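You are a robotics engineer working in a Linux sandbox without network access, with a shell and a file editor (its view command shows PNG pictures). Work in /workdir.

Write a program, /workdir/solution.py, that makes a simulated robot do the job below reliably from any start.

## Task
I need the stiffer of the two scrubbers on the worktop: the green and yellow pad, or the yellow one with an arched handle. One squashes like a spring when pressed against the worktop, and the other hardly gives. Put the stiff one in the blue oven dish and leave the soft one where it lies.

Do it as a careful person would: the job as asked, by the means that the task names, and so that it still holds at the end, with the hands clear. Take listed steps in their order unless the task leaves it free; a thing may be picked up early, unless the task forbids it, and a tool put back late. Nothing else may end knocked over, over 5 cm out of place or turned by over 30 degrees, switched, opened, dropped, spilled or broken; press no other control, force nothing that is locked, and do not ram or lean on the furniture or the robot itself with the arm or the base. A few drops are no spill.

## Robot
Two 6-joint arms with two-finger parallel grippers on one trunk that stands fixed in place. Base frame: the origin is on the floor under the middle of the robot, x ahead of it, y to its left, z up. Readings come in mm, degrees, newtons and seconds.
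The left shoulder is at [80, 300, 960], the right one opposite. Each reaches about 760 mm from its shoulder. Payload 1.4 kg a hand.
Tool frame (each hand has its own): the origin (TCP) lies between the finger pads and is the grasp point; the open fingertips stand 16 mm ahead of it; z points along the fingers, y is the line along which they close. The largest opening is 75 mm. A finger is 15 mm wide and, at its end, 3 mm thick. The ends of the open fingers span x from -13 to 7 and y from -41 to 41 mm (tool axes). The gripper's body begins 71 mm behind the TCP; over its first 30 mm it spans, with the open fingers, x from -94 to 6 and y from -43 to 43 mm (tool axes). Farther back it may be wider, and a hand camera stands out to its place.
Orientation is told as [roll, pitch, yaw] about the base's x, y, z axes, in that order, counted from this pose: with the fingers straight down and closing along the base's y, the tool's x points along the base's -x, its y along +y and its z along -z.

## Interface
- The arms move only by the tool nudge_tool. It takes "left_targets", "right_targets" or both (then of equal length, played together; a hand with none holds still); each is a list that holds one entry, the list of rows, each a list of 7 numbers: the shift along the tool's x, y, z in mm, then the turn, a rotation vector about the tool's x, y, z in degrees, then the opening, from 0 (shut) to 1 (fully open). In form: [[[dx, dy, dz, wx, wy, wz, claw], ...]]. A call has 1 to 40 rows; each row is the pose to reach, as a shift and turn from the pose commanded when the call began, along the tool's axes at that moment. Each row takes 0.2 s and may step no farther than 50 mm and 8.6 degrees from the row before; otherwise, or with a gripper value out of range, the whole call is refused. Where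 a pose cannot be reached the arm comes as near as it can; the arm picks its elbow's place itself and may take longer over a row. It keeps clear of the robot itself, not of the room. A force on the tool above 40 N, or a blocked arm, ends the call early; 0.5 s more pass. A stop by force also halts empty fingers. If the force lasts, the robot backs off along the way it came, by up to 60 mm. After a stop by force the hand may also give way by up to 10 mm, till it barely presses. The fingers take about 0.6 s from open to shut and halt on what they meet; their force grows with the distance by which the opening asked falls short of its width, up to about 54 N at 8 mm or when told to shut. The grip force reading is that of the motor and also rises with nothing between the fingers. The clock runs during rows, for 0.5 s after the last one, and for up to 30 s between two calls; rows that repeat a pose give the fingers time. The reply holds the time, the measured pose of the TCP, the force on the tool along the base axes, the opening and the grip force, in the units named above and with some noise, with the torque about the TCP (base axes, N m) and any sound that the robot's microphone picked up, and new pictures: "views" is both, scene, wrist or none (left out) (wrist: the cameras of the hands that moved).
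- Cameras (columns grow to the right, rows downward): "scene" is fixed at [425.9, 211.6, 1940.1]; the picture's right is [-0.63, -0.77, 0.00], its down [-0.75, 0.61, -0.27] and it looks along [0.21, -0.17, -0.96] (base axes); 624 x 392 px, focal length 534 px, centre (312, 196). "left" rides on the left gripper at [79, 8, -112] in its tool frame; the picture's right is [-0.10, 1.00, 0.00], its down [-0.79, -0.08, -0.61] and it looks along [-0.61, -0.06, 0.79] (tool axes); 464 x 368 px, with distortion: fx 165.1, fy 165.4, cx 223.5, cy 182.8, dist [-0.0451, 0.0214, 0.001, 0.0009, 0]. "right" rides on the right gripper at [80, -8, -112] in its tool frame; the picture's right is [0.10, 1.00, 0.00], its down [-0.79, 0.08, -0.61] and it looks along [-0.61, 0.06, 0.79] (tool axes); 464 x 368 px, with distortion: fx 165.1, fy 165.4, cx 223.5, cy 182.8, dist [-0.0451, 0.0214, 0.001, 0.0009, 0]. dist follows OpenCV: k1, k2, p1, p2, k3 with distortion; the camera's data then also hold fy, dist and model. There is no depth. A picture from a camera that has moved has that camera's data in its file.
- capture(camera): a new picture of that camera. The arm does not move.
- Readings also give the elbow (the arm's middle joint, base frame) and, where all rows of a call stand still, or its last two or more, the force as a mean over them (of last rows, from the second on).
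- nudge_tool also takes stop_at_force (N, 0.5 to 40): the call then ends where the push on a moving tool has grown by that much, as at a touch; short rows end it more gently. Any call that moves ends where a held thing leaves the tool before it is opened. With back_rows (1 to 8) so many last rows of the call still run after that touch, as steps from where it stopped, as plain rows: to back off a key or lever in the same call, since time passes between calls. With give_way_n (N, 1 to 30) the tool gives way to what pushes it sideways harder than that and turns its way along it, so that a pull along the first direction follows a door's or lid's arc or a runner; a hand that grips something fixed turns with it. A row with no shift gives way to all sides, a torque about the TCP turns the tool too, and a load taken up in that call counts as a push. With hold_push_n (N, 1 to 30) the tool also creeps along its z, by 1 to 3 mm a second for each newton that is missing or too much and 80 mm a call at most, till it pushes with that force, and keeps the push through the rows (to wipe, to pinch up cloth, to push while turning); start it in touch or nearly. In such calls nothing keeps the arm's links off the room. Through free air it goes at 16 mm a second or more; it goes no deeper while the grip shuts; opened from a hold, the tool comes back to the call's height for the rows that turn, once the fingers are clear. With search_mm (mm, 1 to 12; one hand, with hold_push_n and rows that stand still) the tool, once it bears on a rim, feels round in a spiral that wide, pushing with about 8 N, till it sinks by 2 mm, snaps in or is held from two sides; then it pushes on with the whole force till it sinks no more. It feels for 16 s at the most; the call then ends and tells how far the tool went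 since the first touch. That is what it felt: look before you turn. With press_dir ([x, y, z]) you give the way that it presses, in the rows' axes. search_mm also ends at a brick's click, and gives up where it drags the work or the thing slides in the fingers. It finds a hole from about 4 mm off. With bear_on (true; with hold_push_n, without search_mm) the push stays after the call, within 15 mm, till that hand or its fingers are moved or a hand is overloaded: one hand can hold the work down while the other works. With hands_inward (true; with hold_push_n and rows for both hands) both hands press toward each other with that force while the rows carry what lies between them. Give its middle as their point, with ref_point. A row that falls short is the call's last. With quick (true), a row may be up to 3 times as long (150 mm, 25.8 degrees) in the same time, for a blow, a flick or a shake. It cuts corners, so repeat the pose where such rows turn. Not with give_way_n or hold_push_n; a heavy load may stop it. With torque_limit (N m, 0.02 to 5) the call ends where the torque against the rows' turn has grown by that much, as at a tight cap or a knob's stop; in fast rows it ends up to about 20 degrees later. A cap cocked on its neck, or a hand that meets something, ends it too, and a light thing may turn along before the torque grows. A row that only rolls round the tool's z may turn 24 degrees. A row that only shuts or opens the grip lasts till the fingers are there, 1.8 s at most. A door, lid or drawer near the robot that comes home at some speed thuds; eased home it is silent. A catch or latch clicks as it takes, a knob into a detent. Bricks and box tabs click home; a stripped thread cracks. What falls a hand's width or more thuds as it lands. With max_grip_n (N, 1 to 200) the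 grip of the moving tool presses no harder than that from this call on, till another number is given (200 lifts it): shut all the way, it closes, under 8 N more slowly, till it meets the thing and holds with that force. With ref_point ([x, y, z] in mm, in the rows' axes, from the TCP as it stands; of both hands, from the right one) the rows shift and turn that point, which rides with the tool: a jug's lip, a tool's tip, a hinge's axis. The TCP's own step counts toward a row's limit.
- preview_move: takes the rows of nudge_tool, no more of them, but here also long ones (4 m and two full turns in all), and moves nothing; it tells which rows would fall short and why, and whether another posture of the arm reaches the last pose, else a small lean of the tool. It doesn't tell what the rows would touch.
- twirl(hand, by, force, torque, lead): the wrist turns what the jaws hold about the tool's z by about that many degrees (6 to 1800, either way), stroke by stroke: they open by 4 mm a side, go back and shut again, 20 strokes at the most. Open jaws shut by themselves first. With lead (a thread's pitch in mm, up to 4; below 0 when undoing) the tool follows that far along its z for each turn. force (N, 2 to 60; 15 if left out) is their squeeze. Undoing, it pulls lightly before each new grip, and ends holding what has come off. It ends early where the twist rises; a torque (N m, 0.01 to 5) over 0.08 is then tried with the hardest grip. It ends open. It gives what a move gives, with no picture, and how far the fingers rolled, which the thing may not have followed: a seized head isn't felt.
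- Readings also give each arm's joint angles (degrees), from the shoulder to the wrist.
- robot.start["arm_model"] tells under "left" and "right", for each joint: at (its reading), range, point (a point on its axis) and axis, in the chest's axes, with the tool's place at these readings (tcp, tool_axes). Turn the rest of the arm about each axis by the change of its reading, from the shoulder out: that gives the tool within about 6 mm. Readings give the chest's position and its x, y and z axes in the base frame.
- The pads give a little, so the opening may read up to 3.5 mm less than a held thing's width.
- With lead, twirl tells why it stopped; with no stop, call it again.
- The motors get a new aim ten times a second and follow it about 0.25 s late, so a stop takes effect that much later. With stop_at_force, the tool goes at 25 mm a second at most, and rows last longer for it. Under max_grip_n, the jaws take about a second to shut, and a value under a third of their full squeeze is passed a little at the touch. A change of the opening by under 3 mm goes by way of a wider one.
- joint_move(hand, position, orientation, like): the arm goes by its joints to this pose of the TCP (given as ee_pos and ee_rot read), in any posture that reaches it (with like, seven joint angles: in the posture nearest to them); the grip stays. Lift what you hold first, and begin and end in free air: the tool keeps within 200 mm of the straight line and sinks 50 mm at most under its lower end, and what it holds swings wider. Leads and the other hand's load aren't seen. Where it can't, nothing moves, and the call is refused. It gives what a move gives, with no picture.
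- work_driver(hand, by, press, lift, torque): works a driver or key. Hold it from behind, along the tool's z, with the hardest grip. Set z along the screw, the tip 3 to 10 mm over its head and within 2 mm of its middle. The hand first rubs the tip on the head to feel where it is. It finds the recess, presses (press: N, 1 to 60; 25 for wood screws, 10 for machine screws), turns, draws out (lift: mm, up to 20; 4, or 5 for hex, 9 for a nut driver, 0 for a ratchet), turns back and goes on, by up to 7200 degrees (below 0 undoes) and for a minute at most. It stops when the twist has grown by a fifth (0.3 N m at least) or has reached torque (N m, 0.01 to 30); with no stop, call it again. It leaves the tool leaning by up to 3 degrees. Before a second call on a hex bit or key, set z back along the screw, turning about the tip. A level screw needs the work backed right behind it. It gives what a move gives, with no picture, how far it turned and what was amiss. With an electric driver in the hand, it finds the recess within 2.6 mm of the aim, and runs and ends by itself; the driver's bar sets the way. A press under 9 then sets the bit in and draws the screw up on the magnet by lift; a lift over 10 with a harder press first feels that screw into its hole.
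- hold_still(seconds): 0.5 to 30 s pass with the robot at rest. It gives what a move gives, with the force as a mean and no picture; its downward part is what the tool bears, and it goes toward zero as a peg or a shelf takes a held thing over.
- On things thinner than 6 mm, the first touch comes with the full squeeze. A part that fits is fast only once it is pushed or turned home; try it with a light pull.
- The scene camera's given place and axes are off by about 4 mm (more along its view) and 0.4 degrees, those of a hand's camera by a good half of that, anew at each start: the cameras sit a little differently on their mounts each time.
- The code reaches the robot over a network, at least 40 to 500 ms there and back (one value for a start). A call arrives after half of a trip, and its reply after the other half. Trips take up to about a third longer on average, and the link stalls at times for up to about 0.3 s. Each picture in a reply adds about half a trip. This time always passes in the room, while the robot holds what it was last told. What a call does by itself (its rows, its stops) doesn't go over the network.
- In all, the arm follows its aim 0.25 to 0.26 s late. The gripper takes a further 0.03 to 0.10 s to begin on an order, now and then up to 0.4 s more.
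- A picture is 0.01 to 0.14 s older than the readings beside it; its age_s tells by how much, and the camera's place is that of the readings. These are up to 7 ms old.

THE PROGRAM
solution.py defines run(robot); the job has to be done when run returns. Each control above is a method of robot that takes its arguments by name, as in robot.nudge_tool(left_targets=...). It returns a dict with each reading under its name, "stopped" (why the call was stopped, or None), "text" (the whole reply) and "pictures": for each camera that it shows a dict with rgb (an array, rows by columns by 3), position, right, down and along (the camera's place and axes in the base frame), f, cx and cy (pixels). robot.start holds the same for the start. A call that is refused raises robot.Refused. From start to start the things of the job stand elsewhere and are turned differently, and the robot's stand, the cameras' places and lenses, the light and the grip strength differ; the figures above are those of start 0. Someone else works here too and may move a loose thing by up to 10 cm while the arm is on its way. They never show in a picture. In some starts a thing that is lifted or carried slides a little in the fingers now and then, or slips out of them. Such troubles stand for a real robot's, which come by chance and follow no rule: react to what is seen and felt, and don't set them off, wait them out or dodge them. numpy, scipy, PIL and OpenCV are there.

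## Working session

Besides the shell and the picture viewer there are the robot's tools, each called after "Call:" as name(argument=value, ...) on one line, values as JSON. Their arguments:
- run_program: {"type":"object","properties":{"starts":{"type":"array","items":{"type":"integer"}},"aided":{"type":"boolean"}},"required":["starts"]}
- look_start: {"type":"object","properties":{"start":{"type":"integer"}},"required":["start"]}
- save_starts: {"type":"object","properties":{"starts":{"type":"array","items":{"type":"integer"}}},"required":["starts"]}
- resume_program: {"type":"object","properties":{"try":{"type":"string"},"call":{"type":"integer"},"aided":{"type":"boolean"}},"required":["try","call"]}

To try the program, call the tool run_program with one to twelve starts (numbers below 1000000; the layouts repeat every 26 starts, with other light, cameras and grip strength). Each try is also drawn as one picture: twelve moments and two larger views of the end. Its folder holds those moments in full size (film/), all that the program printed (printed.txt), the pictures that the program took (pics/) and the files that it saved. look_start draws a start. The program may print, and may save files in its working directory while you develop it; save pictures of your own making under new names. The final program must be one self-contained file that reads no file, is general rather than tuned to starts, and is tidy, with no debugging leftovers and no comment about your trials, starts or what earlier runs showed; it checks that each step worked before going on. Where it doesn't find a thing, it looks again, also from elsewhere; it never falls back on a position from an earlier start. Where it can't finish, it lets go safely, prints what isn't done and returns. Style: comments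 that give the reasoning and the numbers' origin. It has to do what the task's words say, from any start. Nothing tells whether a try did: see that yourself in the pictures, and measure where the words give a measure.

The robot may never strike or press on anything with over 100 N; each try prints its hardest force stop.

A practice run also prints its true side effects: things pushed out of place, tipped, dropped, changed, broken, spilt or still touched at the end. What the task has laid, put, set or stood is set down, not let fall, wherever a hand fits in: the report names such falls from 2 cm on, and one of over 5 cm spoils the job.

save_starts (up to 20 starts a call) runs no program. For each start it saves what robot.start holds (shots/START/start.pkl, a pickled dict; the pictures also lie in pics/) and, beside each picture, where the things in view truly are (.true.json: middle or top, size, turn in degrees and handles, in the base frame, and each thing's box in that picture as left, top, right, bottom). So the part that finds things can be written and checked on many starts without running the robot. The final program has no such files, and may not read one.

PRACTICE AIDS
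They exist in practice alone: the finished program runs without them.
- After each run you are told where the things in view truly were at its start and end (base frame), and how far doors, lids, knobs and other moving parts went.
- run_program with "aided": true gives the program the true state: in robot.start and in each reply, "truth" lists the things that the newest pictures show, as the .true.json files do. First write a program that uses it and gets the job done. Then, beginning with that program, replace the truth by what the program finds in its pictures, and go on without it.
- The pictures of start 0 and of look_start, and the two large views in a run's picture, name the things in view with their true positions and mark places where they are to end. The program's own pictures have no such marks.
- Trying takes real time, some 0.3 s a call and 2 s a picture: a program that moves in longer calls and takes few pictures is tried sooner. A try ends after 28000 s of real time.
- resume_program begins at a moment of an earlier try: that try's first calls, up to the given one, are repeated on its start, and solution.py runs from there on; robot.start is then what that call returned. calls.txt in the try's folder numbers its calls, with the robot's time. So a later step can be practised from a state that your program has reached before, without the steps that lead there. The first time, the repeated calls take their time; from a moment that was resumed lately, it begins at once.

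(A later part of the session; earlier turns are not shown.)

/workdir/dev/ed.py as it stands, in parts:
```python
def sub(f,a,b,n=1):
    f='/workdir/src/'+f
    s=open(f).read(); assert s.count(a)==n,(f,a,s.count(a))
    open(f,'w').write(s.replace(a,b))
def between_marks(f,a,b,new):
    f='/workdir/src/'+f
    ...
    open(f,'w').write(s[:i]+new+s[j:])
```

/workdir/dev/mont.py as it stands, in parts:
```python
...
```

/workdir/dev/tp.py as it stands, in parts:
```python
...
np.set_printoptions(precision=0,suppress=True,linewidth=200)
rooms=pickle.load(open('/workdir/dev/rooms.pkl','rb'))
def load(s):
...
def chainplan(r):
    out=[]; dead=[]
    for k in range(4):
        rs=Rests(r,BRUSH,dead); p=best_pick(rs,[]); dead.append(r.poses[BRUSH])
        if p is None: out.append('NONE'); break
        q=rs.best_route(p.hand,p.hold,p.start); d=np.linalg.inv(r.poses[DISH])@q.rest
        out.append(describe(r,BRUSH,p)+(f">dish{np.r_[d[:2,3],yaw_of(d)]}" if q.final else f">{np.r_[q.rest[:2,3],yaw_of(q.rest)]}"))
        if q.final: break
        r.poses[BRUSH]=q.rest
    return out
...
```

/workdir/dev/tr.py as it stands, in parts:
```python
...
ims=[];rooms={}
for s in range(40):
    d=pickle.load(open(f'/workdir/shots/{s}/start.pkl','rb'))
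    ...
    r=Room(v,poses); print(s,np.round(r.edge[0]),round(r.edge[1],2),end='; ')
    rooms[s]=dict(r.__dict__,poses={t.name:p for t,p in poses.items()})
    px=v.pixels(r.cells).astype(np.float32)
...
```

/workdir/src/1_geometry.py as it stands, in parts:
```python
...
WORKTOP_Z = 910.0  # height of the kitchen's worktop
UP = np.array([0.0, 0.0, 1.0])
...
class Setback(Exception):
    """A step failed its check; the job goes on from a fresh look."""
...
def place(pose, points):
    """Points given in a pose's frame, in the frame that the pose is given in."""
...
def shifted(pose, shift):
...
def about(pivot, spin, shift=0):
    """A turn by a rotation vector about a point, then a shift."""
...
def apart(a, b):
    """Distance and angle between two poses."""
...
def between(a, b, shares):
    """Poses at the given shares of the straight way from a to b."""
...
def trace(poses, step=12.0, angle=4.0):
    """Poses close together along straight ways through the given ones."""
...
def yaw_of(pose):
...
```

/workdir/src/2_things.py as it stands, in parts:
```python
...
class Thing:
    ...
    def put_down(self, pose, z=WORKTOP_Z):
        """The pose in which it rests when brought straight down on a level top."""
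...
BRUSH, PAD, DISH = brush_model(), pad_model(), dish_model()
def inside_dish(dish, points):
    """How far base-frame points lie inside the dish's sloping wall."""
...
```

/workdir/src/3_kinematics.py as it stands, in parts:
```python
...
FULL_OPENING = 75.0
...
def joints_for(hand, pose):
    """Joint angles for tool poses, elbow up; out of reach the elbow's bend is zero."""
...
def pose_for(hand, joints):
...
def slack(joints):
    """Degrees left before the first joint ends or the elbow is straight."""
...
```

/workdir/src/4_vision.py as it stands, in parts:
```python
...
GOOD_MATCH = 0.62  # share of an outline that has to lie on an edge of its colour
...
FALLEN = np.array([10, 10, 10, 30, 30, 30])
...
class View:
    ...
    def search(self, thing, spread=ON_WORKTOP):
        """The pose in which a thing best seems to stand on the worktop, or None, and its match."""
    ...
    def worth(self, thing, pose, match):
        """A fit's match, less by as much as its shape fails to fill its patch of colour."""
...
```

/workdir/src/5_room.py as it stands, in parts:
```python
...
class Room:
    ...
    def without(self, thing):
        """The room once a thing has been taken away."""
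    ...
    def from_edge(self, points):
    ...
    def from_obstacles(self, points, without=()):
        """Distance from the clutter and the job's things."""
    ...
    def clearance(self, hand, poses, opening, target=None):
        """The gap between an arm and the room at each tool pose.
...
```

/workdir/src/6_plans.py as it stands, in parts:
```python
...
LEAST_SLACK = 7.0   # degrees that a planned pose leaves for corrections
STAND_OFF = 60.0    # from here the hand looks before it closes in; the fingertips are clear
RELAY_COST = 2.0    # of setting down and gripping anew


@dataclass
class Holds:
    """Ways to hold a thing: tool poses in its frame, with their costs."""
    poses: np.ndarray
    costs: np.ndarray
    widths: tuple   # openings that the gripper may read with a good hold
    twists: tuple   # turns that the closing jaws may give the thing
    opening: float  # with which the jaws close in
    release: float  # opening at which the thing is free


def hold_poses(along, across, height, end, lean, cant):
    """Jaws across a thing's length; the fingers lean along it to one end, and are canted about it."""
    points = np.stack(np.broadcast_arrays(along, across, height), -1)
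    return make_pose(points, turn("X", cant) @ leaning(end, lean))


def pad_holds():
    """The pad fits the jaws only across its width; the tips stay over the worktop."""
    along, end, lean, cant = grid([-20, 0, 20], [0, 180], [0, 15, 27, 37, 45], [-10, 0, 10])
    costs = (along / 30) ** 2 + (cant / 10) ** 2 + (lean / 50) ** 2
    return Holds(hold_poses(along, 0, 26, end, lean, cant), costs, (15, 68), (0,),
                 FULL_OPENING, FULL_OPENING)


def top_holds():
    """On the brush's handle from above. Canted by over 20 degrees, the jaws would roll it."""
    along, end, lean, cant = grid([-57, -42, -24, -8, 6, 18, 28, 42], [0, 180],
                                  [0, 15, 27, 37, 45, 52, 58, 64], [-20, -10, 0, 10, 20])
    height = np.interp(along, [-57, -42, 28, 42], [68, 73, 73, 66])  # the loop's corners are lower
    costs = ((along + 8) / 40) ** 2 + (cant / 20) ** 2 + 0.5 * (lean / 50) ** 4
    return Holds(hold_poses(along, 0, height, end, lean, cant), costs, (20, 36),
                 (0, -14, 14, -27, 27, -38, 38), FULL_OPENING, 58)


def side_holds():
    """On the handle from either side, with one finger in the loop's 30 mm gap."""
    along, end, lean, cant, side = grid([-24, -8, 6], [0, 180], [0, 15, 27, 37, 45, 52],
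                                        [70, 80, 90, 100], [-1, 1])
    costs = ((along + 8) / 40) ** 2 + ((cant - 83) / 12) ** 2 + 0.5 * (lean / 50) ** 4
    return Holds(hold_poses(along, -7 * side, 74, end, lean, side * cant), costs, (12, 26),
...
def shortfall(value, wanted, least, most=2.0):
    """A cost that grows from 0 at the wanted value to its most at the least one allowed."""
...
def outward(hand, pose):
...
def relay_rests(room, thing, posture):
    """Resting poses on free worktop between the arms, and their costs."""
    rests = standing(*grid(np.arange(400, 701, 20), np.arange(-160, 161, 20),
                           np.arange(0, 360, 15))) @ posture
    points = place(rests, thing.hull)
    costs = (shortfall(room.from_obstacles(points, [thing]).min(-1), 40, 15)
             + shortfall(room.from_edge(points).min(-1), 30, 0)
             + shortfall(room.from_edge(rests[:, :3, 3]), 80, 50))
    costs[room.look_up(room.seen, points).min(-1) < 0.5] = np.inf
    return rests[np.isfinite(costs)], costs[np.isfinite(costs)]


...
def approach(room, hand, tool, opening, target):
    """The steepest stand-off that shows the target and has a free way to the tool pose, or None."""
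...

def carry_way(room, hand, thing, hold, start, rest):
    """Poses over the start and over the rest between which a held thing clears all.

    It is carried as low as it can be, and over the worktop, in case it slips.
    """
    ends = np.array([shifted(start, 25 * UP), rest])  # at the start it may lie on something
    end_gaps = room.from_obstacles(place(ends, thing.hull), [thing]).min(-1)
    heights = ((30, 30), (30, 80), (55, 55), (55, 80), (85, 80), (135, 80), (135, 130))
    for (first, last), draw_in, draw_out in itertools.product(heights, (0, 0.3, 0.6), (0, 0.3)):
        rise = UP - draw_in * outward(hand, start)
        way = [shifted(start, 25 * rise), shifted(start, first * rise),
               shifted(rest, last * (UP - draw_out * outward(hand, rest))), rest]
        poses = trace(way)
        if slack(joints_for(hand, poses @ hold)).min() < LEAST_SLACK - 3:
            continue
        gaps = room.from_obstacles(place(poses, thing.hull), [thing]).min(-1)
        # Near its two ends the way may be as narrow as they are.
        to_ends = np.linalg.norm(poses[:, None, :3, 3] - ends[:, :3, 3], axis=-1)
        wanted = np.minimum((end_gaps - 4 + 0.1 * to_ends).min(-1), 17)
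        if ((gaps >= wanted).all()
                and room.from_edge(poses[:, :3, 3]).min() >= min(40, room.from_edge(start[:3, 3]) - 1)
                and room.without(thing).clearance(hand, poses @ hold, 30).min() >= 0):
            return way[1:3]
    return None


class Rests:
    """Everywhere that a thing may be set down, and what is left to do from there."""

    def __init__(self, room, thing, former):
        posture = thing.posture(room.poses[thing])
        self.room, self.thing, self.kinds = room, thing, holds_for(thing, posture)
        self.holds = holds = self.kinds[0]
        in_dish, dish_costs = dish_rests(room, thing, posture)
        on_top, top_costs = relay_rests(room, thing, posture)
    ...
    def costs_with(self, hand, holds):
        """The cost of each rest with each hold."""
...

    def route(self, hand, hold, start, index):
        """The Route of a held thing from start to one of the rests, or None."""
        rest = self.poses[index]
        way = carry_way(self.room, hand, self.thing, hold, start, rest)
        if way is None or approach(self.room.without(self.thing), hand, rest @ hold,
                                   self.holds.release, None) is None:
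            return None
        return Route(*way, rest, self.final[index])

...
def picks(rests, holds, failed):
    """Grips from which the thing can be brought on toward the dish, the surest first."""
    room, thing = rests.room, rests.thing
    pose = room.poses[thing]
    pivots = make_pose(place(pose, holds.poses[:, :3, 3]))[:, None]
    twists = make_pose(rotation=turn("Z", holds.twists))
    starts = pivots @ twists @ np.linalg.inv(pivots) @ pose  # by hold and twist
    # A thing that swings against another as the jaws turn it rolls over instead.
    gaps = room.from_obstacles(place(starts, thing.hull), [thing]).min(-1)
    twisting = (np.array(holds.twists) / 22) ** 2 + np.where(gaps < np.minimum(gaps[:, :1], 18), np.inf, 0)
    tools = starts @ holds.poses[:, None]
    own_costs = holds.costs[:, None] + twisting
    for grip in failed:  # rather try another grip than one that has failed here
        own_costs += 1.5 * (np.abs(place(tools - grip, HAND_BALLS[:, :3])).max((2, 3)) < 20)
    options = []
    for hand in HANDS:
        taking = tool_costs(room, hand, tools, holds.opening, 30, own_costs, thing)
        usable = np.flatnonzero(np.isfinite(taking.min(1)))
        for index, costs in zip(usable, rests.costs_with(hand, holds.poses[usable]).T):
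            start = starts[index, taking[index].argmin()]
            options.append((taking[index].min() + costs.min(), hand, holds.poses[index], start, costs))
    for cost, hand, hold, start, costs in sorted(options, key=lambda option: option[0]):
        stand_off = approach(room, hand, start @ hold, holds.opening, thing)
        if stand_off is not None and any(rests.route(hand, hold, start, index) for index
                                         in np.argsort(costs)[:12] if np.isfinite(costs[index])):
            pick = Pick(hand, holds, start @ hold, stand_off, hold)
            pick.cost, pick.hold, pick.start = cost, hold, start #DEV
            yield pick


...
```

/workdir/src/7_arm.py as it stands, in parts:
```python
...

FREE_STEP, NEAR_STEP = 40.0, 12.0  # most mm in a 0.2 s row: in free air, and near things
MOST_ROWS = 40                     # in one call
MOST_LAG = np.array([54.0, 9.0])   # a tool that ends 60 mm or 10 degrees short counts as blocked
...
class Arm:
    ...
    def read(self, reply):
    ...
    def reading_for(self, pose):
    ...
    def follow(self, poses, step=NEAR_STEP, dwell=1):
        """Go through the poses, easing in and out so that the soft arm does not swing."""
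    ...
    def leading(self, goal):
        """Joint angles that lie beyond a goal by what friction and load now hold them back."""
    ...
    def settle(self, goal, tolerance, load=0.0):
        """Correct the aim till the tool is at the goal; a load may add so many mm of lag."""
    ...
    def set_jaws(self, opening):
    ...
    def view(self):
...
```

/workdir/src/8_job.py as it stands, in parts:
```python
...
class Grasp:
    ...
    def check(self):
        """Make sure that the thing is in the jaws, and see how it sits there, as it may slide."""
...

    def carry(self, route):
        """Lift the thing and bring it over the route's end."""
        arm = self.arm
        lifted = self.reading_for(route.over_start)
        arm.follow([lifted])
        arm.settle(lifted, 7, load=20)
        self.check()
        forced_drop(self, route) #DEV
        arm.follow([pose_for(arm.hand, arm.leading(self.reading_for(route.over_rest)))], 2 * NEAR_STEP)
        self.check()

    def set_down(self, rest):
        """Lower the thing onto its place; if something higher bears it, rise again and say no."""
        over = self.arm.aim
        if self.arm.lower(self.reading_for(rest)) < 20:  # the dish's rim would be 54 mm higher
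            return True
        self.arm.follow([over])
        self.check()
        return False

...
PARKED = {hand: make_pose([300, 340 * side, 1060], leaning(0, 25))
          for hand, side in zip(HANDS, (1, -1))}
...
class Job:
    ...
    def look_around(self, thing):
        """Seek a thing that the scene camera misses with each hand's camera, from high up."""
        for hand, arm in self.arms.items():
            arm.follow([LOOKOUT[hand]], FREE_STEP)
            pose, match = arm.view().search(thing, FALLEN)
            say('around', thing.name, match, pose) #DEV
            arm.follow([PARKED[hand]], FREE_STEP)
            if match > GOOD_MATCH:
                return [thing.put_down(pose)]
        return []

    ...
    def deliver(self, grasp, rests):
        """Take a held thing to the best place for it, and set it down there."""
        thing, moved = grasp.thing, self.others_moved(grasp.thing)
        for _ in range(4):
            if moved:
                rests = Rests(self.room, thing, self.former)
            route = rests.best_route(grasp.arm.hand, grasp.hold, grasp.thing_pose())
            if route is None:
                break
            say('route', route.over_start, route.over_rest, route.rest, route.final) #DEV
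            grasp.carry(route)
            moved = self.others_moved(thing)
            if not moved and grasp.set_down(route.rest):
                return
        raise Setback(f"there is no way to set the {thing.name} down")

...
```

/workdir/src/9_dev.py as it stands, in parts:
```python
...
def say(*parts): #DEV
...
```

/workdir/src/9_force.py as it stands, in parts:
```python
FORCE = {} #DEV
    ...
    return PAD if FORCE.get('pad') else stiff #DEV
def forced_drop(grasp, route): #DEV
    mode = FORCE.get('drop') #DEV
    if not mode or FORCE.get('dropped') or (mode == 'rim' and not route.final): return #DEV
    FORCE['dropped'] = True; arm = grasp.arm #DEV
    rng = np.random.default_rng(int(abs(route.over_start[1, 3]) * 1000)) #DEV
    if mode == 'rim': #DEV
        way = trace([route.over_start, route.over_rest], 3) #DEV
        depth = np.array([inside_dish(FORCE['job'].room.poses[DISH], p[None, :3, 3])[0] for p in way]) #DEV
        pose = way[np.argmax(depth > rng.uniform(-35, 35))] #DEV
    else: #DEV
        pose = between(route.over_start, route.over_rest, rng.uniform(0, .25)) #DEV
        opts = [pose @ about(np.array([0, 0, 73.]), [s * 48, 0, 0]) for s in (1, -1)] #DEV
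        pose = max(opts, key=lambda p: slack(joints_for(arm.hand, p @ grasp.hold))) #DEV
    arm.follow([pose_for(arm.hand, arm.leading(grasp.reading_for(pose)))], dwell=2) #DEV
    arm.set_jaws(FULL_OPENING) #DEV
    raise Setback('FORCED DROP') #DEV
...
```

```bash
cd /workdir && python3 - <<'E'
import sys; sys.path.insert(0,'/workdir/dev')
from ed import *
f='6_plans.py'
between_marks(f,'def carry_way','class Rests','''@dataclass
class Route:
    """A held thing's poses from where it lies, by the corners of its way, to where it is set down."""
    start: np.ndarray
    corners: list
    rest: np.ndarray

    def free(self, room, hand, thing, hold):
        """Whether it is in reach, clear of everything, and over the worktop all the way."""
        # At its very start the thing may lie on something, and near both ends be close to it.
        ends = np.array([between(self.start, self.corners[0], 25 / apart(self.start, self.corners[0])[0]),
                         self.rest])
        poses = trace([ends[0], *self.corners, self.rest])
        if slack(joints_for(hand, poses @ hold)).min() < LEAST_SLACK - 3:
            return False
        gaps = room.from_obstacles(place(poses, thing.hull), [thing]).min(-1)
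        to_ends = np.linalg.norm(poses[:, None, :3, 3] - ends[:, :3, 3], axis=-1)
        wanted = np.minimum((gaps[[0, -1]] - 4 + 0.1 * to_ends).min(-1), 17)
        return ((gaps >= wanted).all()
                and room.from_edge(poses[:, :3, 3]).min() >= min(40, room.from_edge(self.start[:3, 3]) - 1)
                and room.without(thing).clearance(hand, poses @ hold, 30).min() >= 0)

    def exposure(self, room):
        """How badly a slip may end: from higher a thing bounces farther, and may go over the edge."""
        middles = trace([self.start, *self.corners, self.rest])[:, :3, 3]
        nearness = 100 / np.maximum(room.from_edge(middles), 20)
        return ((middles[:, 2] - WORKTOP_Z) ** 2 * (1 + nearness ** 2)).sum()


def plain_routes(hand, start, rest):
    """Up, across and down, the lowest first; rising toward the arm's base asks less reach."""
    heights = ((LOW, LOW), (LOW, 80), (55, 55), (55, 80), (85, 80), (135, 80), (135, 130))
    for (first, last), draw_in, draw_out in itertools.product(heights, (0, 0.3, 0.6), (0, 0.3)):
        yield Route(start, [shifted(start, first * (UP - draw_in * outward(hand, start))),
                            shifted(rest, last * (UP - draw_out * outward(hand, rest)))], rest)


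def low_routes(plain):
    """Routes that stay low for a share of a plain one, and bend away from the worktop's edge."""
    top = max(corner[2, 3] for corner in plain.corners)
    for share, inward in itertools.product(np.arange(0, 0.7, 0.1), (0, 30, 60, 90)):
        spot = shifted(between(plain.start, plain.rest, share), [inward, 0, 0])
        corners = [shifted(plain.start, LOW * UP), shifted(spot, LOW * UP),
                   shifted(spot, (top - spot[2, 3]) * UP), plain.corners[-1]]
        if top > spot[2, 3] + LOW + 15 and apart(*corners[:2])[0] > 20:
            yield Route(plain.start, corners, plain.rest)


''')
between_marks(f,'    def route(self','@dataclass\nclass Pick','''    def routes(self, hand, hold, start, costs, tries):
        """Free routes for a held thing to the cheapest rests, where the hand can also draw back."""
        for index in np.argsort(costs)[:tries]:
            rest = self.poses[index]
            if np.isfinite(costs[index]) and approach(self.room.without(self.thing), hand, rest @ hold,
                                                      self.holds.release, None) is not None:
                free = (route for route in plain_routes(hand, start, rest)
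                        if route.free(self.room, hand, self.thing, hold))
                yield from itertools.islice(free, 1)

    def best_route(self, hand, hold, start):
        """The least exposed route to the best rest that can be reached, or None."""
        costs = self.costs_with(hand, hold[None])[:, 0]
        plain = next(self.routes(hand, hold, start, costs, 80), None)
        if plain is None:
            return None
        routes = sorted([plain, *low_routes(plain)], key=lambda route: route.exposure(self.room))
        return next(route for route in routes if route.free(self.room, hand, self.thing, hold))


''')
sub(f,'''        if stand_off is not None and any(rests.route(hand, hold, start, index) for index
                                         in np.argsort(costs)[:12] if np.isfinite(costs[index])):
''','''        if stand_off is not None and any(rests.routes(hand, hold, start, costs, 12)):
''')
sub(f,'''RELAY_COST = 2.0 ''','''LOW = 30.0          # a carried thing's height over the worktop, where nothing is in its way
RELAY_COST = 2.0 ''')
sub(f,'shortfall(room.from_edge(rests[:, :3, 3]), 80, 50))','shortfall(room.from_edge(rests[:, :3, 3]), 130, 50, most=3))')
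f='8_job.py'
between_marks(f,'    def carry(self, route)','    def set_down','''    def carry(self, route):
        """Take the thing over the route's end, making sure of its height and hold at each corner."""
        arm = self.arm
        for corner in route.corners:
            goal = self.reading_for(corner)
            arm.follow([pose_for(arm.hand, arm.leading(goal))], CARRY_STEP)
            arm.settle(goal, 7, load=20)
            self.check()
            forced_drop(self, route, corner) #DEV
''' + '\n')
sub(f,"say('route', route.over_start, route.over_rest, route.rest, route.final) #DEV","say('route', *route.corners, route.rest) #DEV")
sub('7_arm.py','''FREE_STEP, NEAR_STEP = 40.0, 12.0  # most mm in a 0.2 s row: in free air, and near things
''','''# The most mm in a 0.2 s row: in free air, with a thing in the hand, and close to things.
FREE_STEP, CARRY_STEP, NEAR_STEP = 40.0, 20.0, 12.0
''')
sub(f,'''            pose, match = arm.view().search(thing, FALLEN)
            say('around', thing.name, match, pose) #DEV
            arm.follow([PARKED[hand]], FREE_STEP)
            if match > GOOD_MATCH:
''','''            view = arm.view()
            arm.follow([PARKED[hand]], FREE_STEP)
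            pose, match = view.search(thing, FALLEN)
            say('around', thing.name, match, pose, pose is not None and view.worth(thing, pose, match)) #DEV
            if match > GOOD_MATCH:
''')
between_marks('9_force.py','def forced_drop','_init =','''def forced_drop(grasp, route, corner): #DEV
    mode = FORCE.get('drop'); final = route.rest[2, 3] - grasp.thing.put_down(route.rest)[2, 3] > 3 #DEV
    if not mode or FORCE.get('dropped') or corner is not route.corners[-2] or (mode == 'rim' and not final): return #DEV
    FORCE['dropped'] = True; arm = grasp.arm #DEV
    rng = np.random.default_rng(int(abs(corner[1, 3]) * 1000)) #DEV
    if mode == 'rim': #DEV
        way = trace(route.corners[-2:], 3) #DEV
        depth = np.array([inside_dish(FORCE['job'].room.poses[DISH], p[None, :3, 3])[0] for p in way]) #DEV
        pose = way[np.argmax(depth > rng.uniform(-35, 35))] #DEV
    else: #DEV
        opts = [corner @ about(np.array([0, 0, 73.]), [s * 48, 0, 0]) for s in (1, -1)] #DEV
        pose = max(opts, key=lambda p: slack(joints_for(arm.hand, p @ grasp.hold))) #DEV
    arm.follow([pose_for(arm.hand, arm.leading(grasp.reading_for(pose)))], dwell=2) #DEV
    arm.set_jaws(FULL_OPENING) #DEV
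    raise Setback('FORCED DROP') #DEV
''')
E
python3 - <<'E'
s=open('/workdir/dev/tp.py').read()
s=s.replace("d=np.linalg.inv(r.poses[DISH])@q.rest\n","d=np.linalg.inv(r.poses[DISH])@q.rest; q.final=q.rest[2,3]-BRUSH.put_down(q.rest)[2,3]>3\n")
s=s.replace("""if q.final else f">{np.r_[q.rest[:2,3],yaw_of(q.rest)]}"))""","""if q.final else f">{np.r_[q.rest[:2,3],yaw_of(q.rest)]}")+' '+','.join(f'{r.from_edge(c[:3,3]):.0f}/{c[2,3]-910:.0f}' for c in q.corners))""")
open('/workdir/dev/tp.py','w').write(s)
E
export OMP_NUM_THREADS=1 OPENBLAS_NUM_THREADS=1; (python3 dev/tp.py $(seq 0 12) > /tmp/a.txt &  python3 dev/tp.py $(seq 13 25) > /tmp/b.txt; wait); cat /tmp/a.txt /tmp/b.txt | sed 's/ pad | //; s/  */ /g; s/\. / /g' | cut -c1-200
```

```text
Traceback (most recent call last):
  File "/workdir/dev/tp.py", line 4, in <module>
    rooms=pickle.load(open('/workdir/dev/rooms.pkl','rb'))
                      ~~~~^^^^^^^^^^^^^^^^^^^^^^^^^^^^^^^
FileNotFoundError: [Errno 2] No such file or directory: '/workdir/dev/rooms.pkl'
Traceback (most recent call last):
  File "/workdir/dev/tp.py", line 4, in <module>
    rooms=pickle.load(open('/workdir/dev/rooms.pkl','rb'))
                      ~~~~^^^^^^^^^^^^^^^^^^^^^^^^^^^^^^^
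FileNotFoundError: [Errno 2] No such file or directory: '/workdir/dev/rooms.pkl'
```

```bash
cd /workdir && ls shots | wc -l && ls shots/0 && sed -i "s/for s in range(40):/for s in range(26):/; s/rooms\[s\]=dict(r.__dict__,poses=/rooms[s]=dict(r.__dict__,cells=None,clutter=r.clutter.astype(np.float32),poses=/" dev/tr.py && python3 dev/tr.py && ls -la dev/rooms.pkl && export OMP_NUM_THREADS=1 OPENBLAS_NUM_THREADS=1; (python3 dev/tp.py $(seq 0 12) > /tmp/a.txt &  python3 dev/tp.py $(seq 13 25) > /tmp/b.txt; wait); echo; cat /tmp/a.txt /tmp/b.txt | sed 's/ pad | //; s/  */ /g; s/\. / /g' | cut -c1-200
```

```text
40
pics
start.pkl
0 580.0 0.0; 1 530.0 0.0; 2 525.0 0.0; 3 520.0 0.0; 4 530.0 0.0; 5 485.0 0.01; 6 475.0 0.0; 7 475.0 0.0; 8 525.0 0.0; 9 520.0 -0.01; 10 530.0 0.0; 11 525.0 0.0; 12 535.0 0.0; 13 475.0 -0.01; 14 535.0 0.0; 15 530.0 0.0; 16 480.0 -0.01; 17 575.0 0.0; 18 535.0 0.0; 19 480.0 0.0; 20 530.0 0.0; 21 335.0 0.0; 22 530.0 0.0; 23 525.0 0.0; 24 535.0 0.0; 25 485.0 0.0; -rw-r--r-- 1 agent agent 5258176 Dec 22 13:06 dev/rooms.pkl

0 |- | r c8.8 s-42 t64 b0 w-14>[680 0 0.] 124/30,100/30 | l c3.3 s-24 t64 b-10 w0>dish[-20 0 -60.] 100/30,115/32,115/86,150/86 | 4s
1 |- | r c6.0 s6 t-64 b-10 w0>[640 -20 165.] 158/30,110/30 | l c1.9 s18 t-58 b0 w0>dish[40 12 36.] 110/30,110/31,110/86,111/86 | 6s
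2 |- | l c1.7 s18 t-52 b0 w0>dish[40 12 36.] 45/85,84/86 | 4s
3 |('l', 62, '4.82') | r c6.9 s-24 t64 b-20 w-14>[620 80 15.] 160/30,100/30 | l c0.8 s-24 t45 b-10 w0>dish[-20 0 -36.] 76/85,89/86 | 8s
4 |('r', 62, '9.66') | r c6.5 s6 t-58 b-10 w0>[ 640 -100 150.] 104/30,110/30 | l c2.6 s28 t-64 b0 w0>dish[40 12 36.] 110/30,111/31,111/86,117/86 | 4s
5 |('r', 50, '1.56') | r c1.5 s18 t-52 b10 w0>dish[-40 12 144.] 87/30,116/33,116/86,65/86 | 3s
6 |- | r c3.2 s28 t-64 b10 w-14>dish[-40 12 144.] 170/30,177/32,177/86,74/86 | 4s
7 |('r', 50, '1.53') | r c3.2 s18 t-58 b20 w-14>dish[-40 12 144.] 53/30,141/32,141/86,121/86 | 4s
8 |('r', 56, '6.81') | r c6.7 s-8 t-52 b-10 w0>[ 620 -120 150.] 64/30,95/30 | l c3.1 s28 t-64 b10 w0>dish[-40 0 132.] 95/30,112/32,112/86,150/86 | 4s
9 |('r', 50, '1.63') | r c2.6 s28 t-64 b0 w0>dish[-40 12 144.] 180/30,219/32,219/86,91/86 | 1s
10 |('l', 56, '4.55') | l c2.0 s-42 t58 b-10 w0>dish[-20 0 -36.] 61/30,119/32,119/86,131/86 | 7s
11 |('r', 56, '4.80') | r c4.9 s42 t-64 b0 w0>dish[-60 0 120.] 70/30,96/32,96/86,114/86 | 2s
12 |- | r c6.7 s18 t-58 b0 w0>[640 -80 165.] 168/30,105/30 | l c3.0 s28 t-64 b0 w0>dish[40 0 48.] 105/30,113/31,113/86,143/86 | 4s
13 |('l', 56, '3.09') | r c4.2 s-8 t52 b0 w0>[600 -80 -15.] 102/30,124/30 | l c1.6 s-42 t52 b-10 w0>dish[-20 0 -36.] 124/30,126/31,126/86,137/86 | 12s
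14 |('r', 56, '2.35') | r c7.7 s-8 t-58 b-20 w14>[ 640 20 -165.] 46/30,106/30,106/80,84/80 | l c2.4 s18 t-52 b20 w0>dish[-40 12 144.] 82/85,99/86 | 4s
15 |('r', 62, '7.46') | r c5.4 s-24 t52 b10 w0>[640 -80 -15.] 104/30,110/30 | l c2.2 s-42 t58 b-10 w0>dish[-20 -0 -36.] 110/30,113/32,113/86,119/86 | 6s
16 |('r', 44, '6.27') | r c3.2 s28 t-64 b10 w0>dish[-40 -0 132.] 97/30,109/31,109/86,135/86 | 3s
17 |- | r c8.0 s-24 t64 b0 w-14>[680 20 15.] 68/30,105/30 | l c3.1 s-42 t64 b0 w-14>dish[ 40 -0 -132.] 83/85,124/86 | 3s
18 |('l', 62, '3.74') | r c8.4 s28 t-64 b20 w-14>[640 -0 180.] 207/30,105/30 | l c2.0 s18 t-58 b10 w0>dish[-40 12 144.] 105/30,104/32,104/86,77/86 | 8s
19 |('r', 56, '2.28') | r c2.2 s28 t-58 b0 w0>dish[-40 12 144.] 114/30,91/34,91/86,58/86 | 4s
20 |('r', 62, '3.35') | r c6.1 s-24 t58 b-10 w0>[640 -40 0.] 145/30,102/30 | l c2.4 s-42 t52 b-20 w0>dish[-20 -0 -36.] 88/85,127/86 | 4s
21 |('r', 32, '0.41') | r c1.9 s42 t-45 b0 w0>dish[ -20 -12 -156.] 202/135,119/86 | 12s
22 |('r', 62, '4.54') | r c3.3 s18 t-58 b20 w-14>dish[-40 12 144.] 161/85,79/86 | 2s
23 |('r', 62, '5.45') | r c3.6 s42 t-64 b0 w14>dish[-40 12 144.] 84/30,92/32,92/86,84/86 | 2s
24 |- | r c7.0 s-8 t-52 b-20 w14>[640 -80 165.] 74/30,105/30 | l c2.6 s28 t-64 b0 w0>dish[40 12 36.] 105/30,103/32,103/86,99/86 | 6s
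25 |('r', 56, '2.01') | r c9.0 s-8 t-64 b-20 w27>[ 580 -100 135.] 231/30,95/30 | l c1.8 s18 t-58 b0 w0>dish[40 12 36.] 75/85,124/86 | 6s
```

```bash
cd /workdir && ls && ls dev dev/src 2>/dev/null; cat dev/build.sh; wc -l dev/src/* src/* 2>/dev/null
```

```text
dev
pics
runs
shots
solution.py
src
start0
dev:
a.png
b.png
base.py
build.sh
e1.py
e2.py
e3.py
ed.py
kin.py
layouts.pkl
lg.py
lib.py
m0.png
m18.png
m27.png
m9.png
mont.py
o1.txt
o2.txt
ov.py
res.sh
rooms.pkl
shape.npy
shape.py
shape2.py
slides.py
solution_v1.py
src_v1
tf.py
tfall.py
th.py
tm.py
tp.py
tr.py
tv.py
vc.py
vw.py
#!/bin/sh
# build.sh final | build.sh ["extra python line"]
cd /workdir
if [ "$1" = final ]; then cat src/[1-8]*.py | grep -v '#DEV' > solution.py; else cat src/[1-9]*.py > solution.py; echo "$1" >> solution.py; fi
python3 -c "import ast;ast.parse(open('/workdir/solution.py').read())" && wc -l solution.py
  134 src/1_geometry.py
   99 src/2_things.py
   92 src/3_kinematics.py
  264 src/4_vision.py
   99 src/5_room.py
  334 src/6_plans.py
  163 src/7_arm.py
  302 src/8_job.py
   19 src/9_dev.py
   23 src/9_force.py
 1529 total
```

```bash
cd /workdir && cat src/1_geometry.py src/2_things.py src/3_kinematics.py
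```

```text
"""Find the stiffer of two scrubbers by pressing, and set it down in the oven dish.

The scene camera finds the pad, the brush and the dish by their coloured outlines.
The scrubbers are pressed against the worktop to see how far they sink. The stiff
one is gripped under the hand camera's guidance and carried to the dish, by way of
a free spot on the worktop where no single arm reaches both.

Units are mm, degrees and newtons. A pose is a 4 x 4 matrix in the base frame.
"""
import contextlib
import copy
import itertools
from dataclasses import dataclass

import cv2
import numpy as np
from scipy import ndimage
from scipy.spatial.transform import Rotation

WORKTOP_Z = 910.0  # height of the kitchen's worktop
UP = np.array([0.0, 0.0, 1.0])
HANDS = ("left", "right")


class Unfinished(Exception):
    """The job cannot go on."""


class Setback(Exception):
    """A step failed its check; the job goes on from a fresh look."""


# ---------------------------------------------------------------- geometry

def turn(axes, *angles):
    """Rotation matrices for turns about moving axes; the angles may be arrays."""
    angles = np.stack(np.broadcast_arrays(*angles), -1)
    matrices = Rotation.from_euler(axes, angles.reshape(-1, len(axes)), degrees=True)
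    return matrices.as_matrix().reshape(angles.shape[:-1] + (3, 3))


def make_pose(position=(0, 0, 0), rotation=np.eye(3)):
    shape = np.broadcast_shapes(np.shape(position)[:-1], np.shape(rotation)[:-2])
    pose = np.zeros(shape + (4, 4))
    pose[..., :3, :3], pose[..., :3, 3], pose[..., 3, 3] = rotation, position, 1
    return pose


def standing(x, y, yaw, z=WORKTOP_Z):
    return make_pose(np.stack(np.broadcast_arrays(x, y, z), -1), turn("Z", yaw))


def place(pose, points):
    """Points given in a pose's frame, in the frame that the pose is given in."""
    return points @ np.swapaxes(pose[..., :3, :3], -1, -2) + pose[..., None, :3, 3]


def shifted(pose, shift):
    return make_pose(pose[..., :3, 3] + shift, pose[..., :3, :3])


def about(pivot, spin, shift=0):
    """A turn by a rotation vector about a point, then a shift."""
    rotation = Rotation.from_rotvec(spin, degrees=True).as_matrix()
    return make_pose(pivot + shift - rotation @ pivot, rotation)


def difference(a, b):
    """Shift and rotation vector that lead from pose a to pose b, in a's axes."""
    step = np.linalg.inv(a) @ b
    return step[:3, 3], Rotation.from_matrix(step[:3, :3]).as_rotvec(degrees=True)


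def apart(a, b):
    """Distance and angle between two poses."""
    return tuple(np.linalg.norm(part) for part in difference(a, b))


def between(a, b, shares):
    """Poses at the given shares of the straight way from a to b."""
    shift, spin = (np.multiply.outer(shares, part) for part in difference(a, b))
    return a @ make_pose(shift, Rotation.from_rotvec(spin, degrees=True).as_matrix())


def trace(poses, step=12.0, angle=4.0):
    """Poses close together along straight ways through the given ones."""
    path = [poses[0]]
    for a, b in zip(poses, poses[1:]):
        distance, turned = apart(a, b)
        count = int(max(distance / step, turned / angle)) + 1
        path.extend(between(a, b, np.arange(1, count + 1) / count))


def heading(way):
    return np.degrees(np.arctan2(way[1], way[0]))


def yaw_of(pose):
    return heading(pose[:3, 0])


def tilt_between(a, b):
    """The angle by which a thing is tipped from one pose to another, whatever its heading."""
    return np.degrees(np.arccos(np.clip(a[..., 2, :3] @ b[2, :3], -1, 1)))


def grid(*axes):
    """All combinations of the values, one array for each axis."""
    return [values.ravel() for values in np.meshgrid(*axes, indexing="ij")]


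def box_distance(points, middle, half, corner=0.0):
    """Signed distance from a box or rectangle with rounded corners."""
    out = np.abs(points - middle) - half + corner
    return np.linalg.norm(np.maximum(out, 0), axis=-1) + np.minimum(out.max(-1), 0) - corner


def rounded_outline(half_x, half_y, corner, z):
    angles = np.radians([90 * side + a for side in range(4) for a in (1, 30, 60, 89)])
    way = np.c_[np.cos(angles), np.sin(angles)]
    flat = np.sign(way) * [half_x - corner, half_y - corner] + corner * way
    return np.c_[flat, np.full(len(flat), z)]


# The tool with its fingers straight down: orientations are told from here.
FINGERS_DOWN = np.diag([-1.0, 1.0, -1.0])


def leaning(toward, lean, roll=0):
    """Tool axes with the fingers leant from straight down toward a heading."""
    return turn("ZYZ", toward, np.negative(lean), np.negative(roll)) @ FINGERS_DOWN


# ---------------------------------------------------------------- the things
# Each thing's frame lies under its middle, with x along its length. The sizes
# are those of the things themselves, measured from their outlines.

@dataclass(eq=False)
class Thing:
    name: str
    colour: str       # the colour by which it is found
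    pieces: list      # convex clouds of points that together make its coloured part
    boxes: list       # (middle, half size) of the room that it takes
    hull: np.ndarray  # points on its outside, to keep it clear of others when carried
    symmetry: int     # the turn after which it looks the same
    rolls: tuple = (0,)  # turns about its length at which it can rest on a level top
    skirt: tuple = ()    # convex clouds that hide its coloured part when seen from below

    def posture(self, pose):
        """The way of resting that is nearest to a pose, as a pose over the spot on which it rests."""
        rotation = min(turn("X", self.rolls), key=lambda rolled: tilt_between(rolled, pose))
        points = self.hull @ rotation.T
        return make_pose([0, -points[:, 1].mean(), -points[:, 2].min()], rotation)

    def put_down(self, pose, z=WORKTOP_Z):
        """The pose in which it rests when brought straight down on a level top."""
        posture = self.posture(pose)
        spot = pose @ np.linalg.inv(posture)
        return standing(*spot[:2, 3], yaw_of(spot), z) @ posture

    def lowest(self, pose):
        return place(pose, self.hull)[:, 2].min()


def brush_model():
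    """A pointed plate on 25 mm bristles, under a loop of oval section, 26 x 18 mm."""
    half = np.array([[-80, 14], [-77.7, 19], [-72.6, 23], [19, 29.4], [48, 29.3], [69.5, 15], [80, 4.6]])
    edge = np.r_[half, half[::-1] * [1, -1]]
    bevel = edge * [0.978, 0.96]
    plate = np.vstack([np.c_[ring, np.full(len(ring), z)]
                       for ring, z in ((bevel, 24.4), (edge, 27), (edge, 33.7), (bevel, 36))])
    loop = np.array([[-64.7, 34], [-64.7, 62], [-60.4, 70.3], [-51, 75], [30.5, 75],
                     [41, 71.7], [48.8, 60.7], [54, 34]])
    ways = np.diff(loop, axis=0)
    ways /= np.linalg.norm(ways, axis=1, keepdims=True)
    ways = np.r_[ways[:1], ways[1:] + ways[:-1], ways[-1:]]
    ways /= np.linalg.norm(ways, axis=1, keepdims=True)
    around = np.arange(12) * np.pi / 6
    wide, thick = 13.2 * np.cos(around), 9 * np.sin(around)
    rings = [np.c_[x - dz * thick, wide, z + dx * thick] for (x, z), (dx, dz) in zip(loop, ways)]
    rim = np.vstack([np.linspace(a, b, int(np.hypot(*(b - a)) / 24) + 1, endpoint=False)
                     for a, b in zip(edge, np.roll(edge, -1, 0))])
    hull = np.r_[np.c_[rim * 0.94, np.zeros(len(rim))], np.c_[rim, np.full(len(rim), 30)],
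                 np.vstack(rings[1:-1])[::3]]
    bristles = np.vstack([np.c_[edge * 0.94, np.full(len(edge), z)] for z in (0, 24)])
    # Fallen over, it lies on the plate's edge and the narrower handle: 19 degrees past its side.
    return Thing("brush", "yellow", [plate] + [np.r_[a, b] for a, b in zip(rings, rings[1:])],
                 [((0, 0, 19), (81, 31, 19)), ((-6, 0, 61), (68, 14, 23))], hull, 360,
                 rolls=(0, 109, -109), skirt=(bristles,))


def pad_model():
    """A 90 x 60 x 32 mm block whose top 8 mm are green."""
    def outline(z):
        return rounded_outline(45, 30, 6, z)
    return Thing("pad", "green", [np.r_[outline(24), outline(32)]],
                 [((0, 0, 16), (45, 30, 16))], np.r_[outline(0), outline(32)], 180)


DISH_RIM = np.array([150.0, 110.0])   # half sizes, outside
DISH_FLOOR = np.array([128.0, 88.0])  # half sizes of the flat floor inside
DISH_HEIGHT, DISH_FLOOR_HEIGHT = 60.0, 6.0
WALL_DOUBT = 10.0  # a thing that touches the wall may seem to reach this far through it


def dish_model():
    """A tapered tub with a flat handle at each end; its boxes are the handles."""
    tub = np.r_[rounded_outline(*DISH_RIM, 35, DISH_HEIGHT - 1),
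                rounded_outline(*(DISH_FLOOR + 7), 25, 0)]
    handle = np.array([[x, y * side, z] for x, y in ((149, 65), (170, 47), (175, 35))
                       for side in (1, -1) for z in (52, 59)])
    return Thing("dish", "blue", [tub, handle, handle * [-1, 1, 1]],
                 [((162 * end, 0, 55), (14, 62, 5)) for end in (1, -1)], tub, 180)


BRUSH, PAD, DISH = brush_model(), pad_model(), dish_model()


def inside_dish(dish, points):
    """How far base-frame points lie inside the dish's sloping wall."""
    local = place(np.linalg.inv(dish), points)
    share = np.clip((local[..., 2] - DISH_FLOOR_HEIGHT) / (DISH_HEIGHT - DISH_FLOOR_HEIGHT), 0, 1)
    flare = (DISH_RIM - DISH_FLOOR)[0] - 5  # the wall is 5 mm thick
    return flare * share - box_distance(local[..., :2], 0, DISH_FLOOR, 20)


def on_wall(dish, pose):
    """Whether the brush, in this pose, would reach through the dish's wall."""
    depths = inside_dish(dish, place(pose, BRUSH.hull))
    return depths.min() < -WALL_DOUBT and depths.max() > -3


# ---------------------------------------------------------------- the arm's build
# Lengths and ranges are those of robot.start["arm_model"]. The six angles are the
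# swing about the upright, the upper arm's lean, the elbow's bend, and the wrist's
# pitch, side bend and roll; the last four are zero where the arm runs straight.

ARM_BASE = {"left": np.array([60.0, 300.0, 960.0]), "right": np.array([60.0, -300.0, 960.0])}
SHOULDER_OFFSET, UPPER_ARM, FOREARM, WRIST_LINK = 20.0, 264.0, 252.2, 74.0
WRIST = np.array([-44.3, 0.0, -166.3])  # where the last two axes cross, in the tool frame
JOINT_LOW = np.array([-120, -88, 0, -74, -88, -118])
JOINT_HIGH = np.array([120, 118, 161, 101, 88, 118])
JOINT_SPRING = np.array([80, 80, 80, 10, 10, 10]) * 1000.0  # N mm/rad, from force against lag
FULL_OPENING = 75.0
HAND_CAMERA_AT, HAND_CAMERA_ALONG = np.array([80, 0, -112]), np.array([-0.61, 0, 0.79])  # tool frame


def joints_for(hand, pose):
    """Joint angles for tool poses, elbow up; out of reach the elbow's bend is zero."""
    x, z = pose[..., :3, 0], pose[..., :3, 2]
    wrist = pose[..., :3, 3] + pose[..., :3, :3] @ WRIST - ARM_BASE[hand]
    swing = np.arctan2(wrist[..., 1], wrist[..., 0])
    out = np.stack([np.cos(swing), np.sin(swing), 0 * swing], -1)
    lean = np.arctan2((z * out).sum(-1), -z[..., 2])
    side = np.arcsin(np.clip(np.cross(out, z)[..., 2], -1, 1))
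    unrolled = -np.cos(lean)[..., None] * out - np.sin(lean)[..., None] * UP
    roll = np.arctan2((np.cross(unrolled, x) * z).sum(-1), (unrolled * x).sum(-1))
    ahead = np.hypot(wrist[..., 0], wrist[..., 1]) - SHOULDER_OFFSET - WRIST_LINK * np.sin(lean)
    above = wrist[..., 2] + WRIST_LINK * np.cos(lean)
    bend = np.arccos(np.clip((ahead ** 2 + above ** 2 - UPPER_ARM ** 2 - FOREARM ** 2)
                             / (2 * UPPER_ARM * FOREARM), -1, 1))
    upper = np.arctan2(ahead, above) - np.arctan2(FOREARM * np.sin(bend),
                                                  UPPER_ARM + FOREARM * np.cos(bend))
    return np.degrees(np.stack([swing, upper, bend, np.pi - lean - upper - bend, side, roll], -1))


def chain(hand, joints):
    """Shoulder, elbow, pitch joint and wrist for joint angles, and the tool's pose."""
    swing, upper, bend, pitch, side, roll = np.moveaxis(joints, -1, 0)
    points = [ARM_BASE[hand] + SHOULDER_OFFSET * turn("Z", swing)[..., 0]]
    slopes = (upper, upper + bend, upper + bend + pitch)
    for length, slope in zip((UPPER_ARM, FOREARM, WRIST_LINK), slopes):
        points.append(points[-1] + length * turn("ZY", swing, slope)[..., 2])
    axes = turn("ZY", swing, slopes[2]) @ turn("XZ", -side, roll)
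    return points, make_pose(points[-1] - axes @ WRIST, axes)


def pose_for(hand, joints):
    return chain(hand, joints)[1]


def slack(joints):
    """Degrees left before the first joint ends or the elbow is straight."""
    return np.minimum((joints - JOINT_LOW) / [1, 1, 2.5, 1, 1, 1], JOINT_HIGH - joints).min(-1)


def joint_give(hand, joints, force):
    """How far the joints' springs must be wound for the TCP to push with a force."""
    steps = pose_for(hand, joints + np.degrees(1e-4) * np.eye(6))[:, :3, 3]
    levers = (steps - pose_for(hand, joints)[:3, 3]) / 1e-4
    return np.degrees(levers @ force / JOINT_SPRING)


# Balls (x, z, radius) that fill one wedge-shaped finger, and (x, y, z, radius) for the
# base plate, the motors and the camera on its stalk, which hangs low when the tool leans.
FINGER_BALLS = np.array([[3, 12, 4], [-9, 12, 4], [2, 0, 5], [-13, 0, 5], [1, -12, 6],
                         [-18, -12, 6], [-1, -26, 8], [-27, -26, 8], [-3, -43, 11],
                         [-40, -43, 11], [-8, -64, 16], [-48, -64, 16], [-84, -70, 14]], float)
HAND_BALLS = np.array([[x, y, -88, 19] for x in (-10, -44, -78) for y in (-27, 0, 27)]
                      + [[-44, 0, -125, 34], [-85, 0, -114, 18], [-44, 0, -172, 45],
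                         [15, 0, -133, 9], [50, 0, -133, 10], [92, 0, -128, 22]], float)


def hand_balls(pose, opening):
    x, z, radius = FINGER_BALLS.T
    balls = np.vstack([np.c_[x, side * (opening / 2 + radius - 1), z, radius] for side in (1, -1)]
                      + [HAND_BALLS])
    middles = place(pose, balls[:, :3])
    return np.concatenate([middles, np.broadcast_to(balls[:, 3:], middles[..., :1].shape)], -1)


def arm_balls(hand, pose, opening):
    """Balls (x, y, z, radius) round the hand and the forearm at tool poses."""
    joints = joints_for(hand, pose)
    _, elbow, pitch_joint, wrist = chain(hand, joints)[0]
    # The side bend's motor stands 60 mm out from the wrist, on its upper side.
    upward = -turn("ZY", joints[..., 0], joints[..., 1:4].sum(-1))[..., 0]
    middles = np.stack([pitch_joint + share * (elbow - pitch_joint)
                        for share in np.linspace(0, 1, 6)] + [wrist + 60 * upward], -2)
    # The forearm is cranked, so its balls are wider than its 60 mm tube.
    links = np.concatenate([middles, np.full(middles[..., :1].shape, 48.0)], -1)
    return np.concatenate([hand_balls(pose, opening), links], -2)
```

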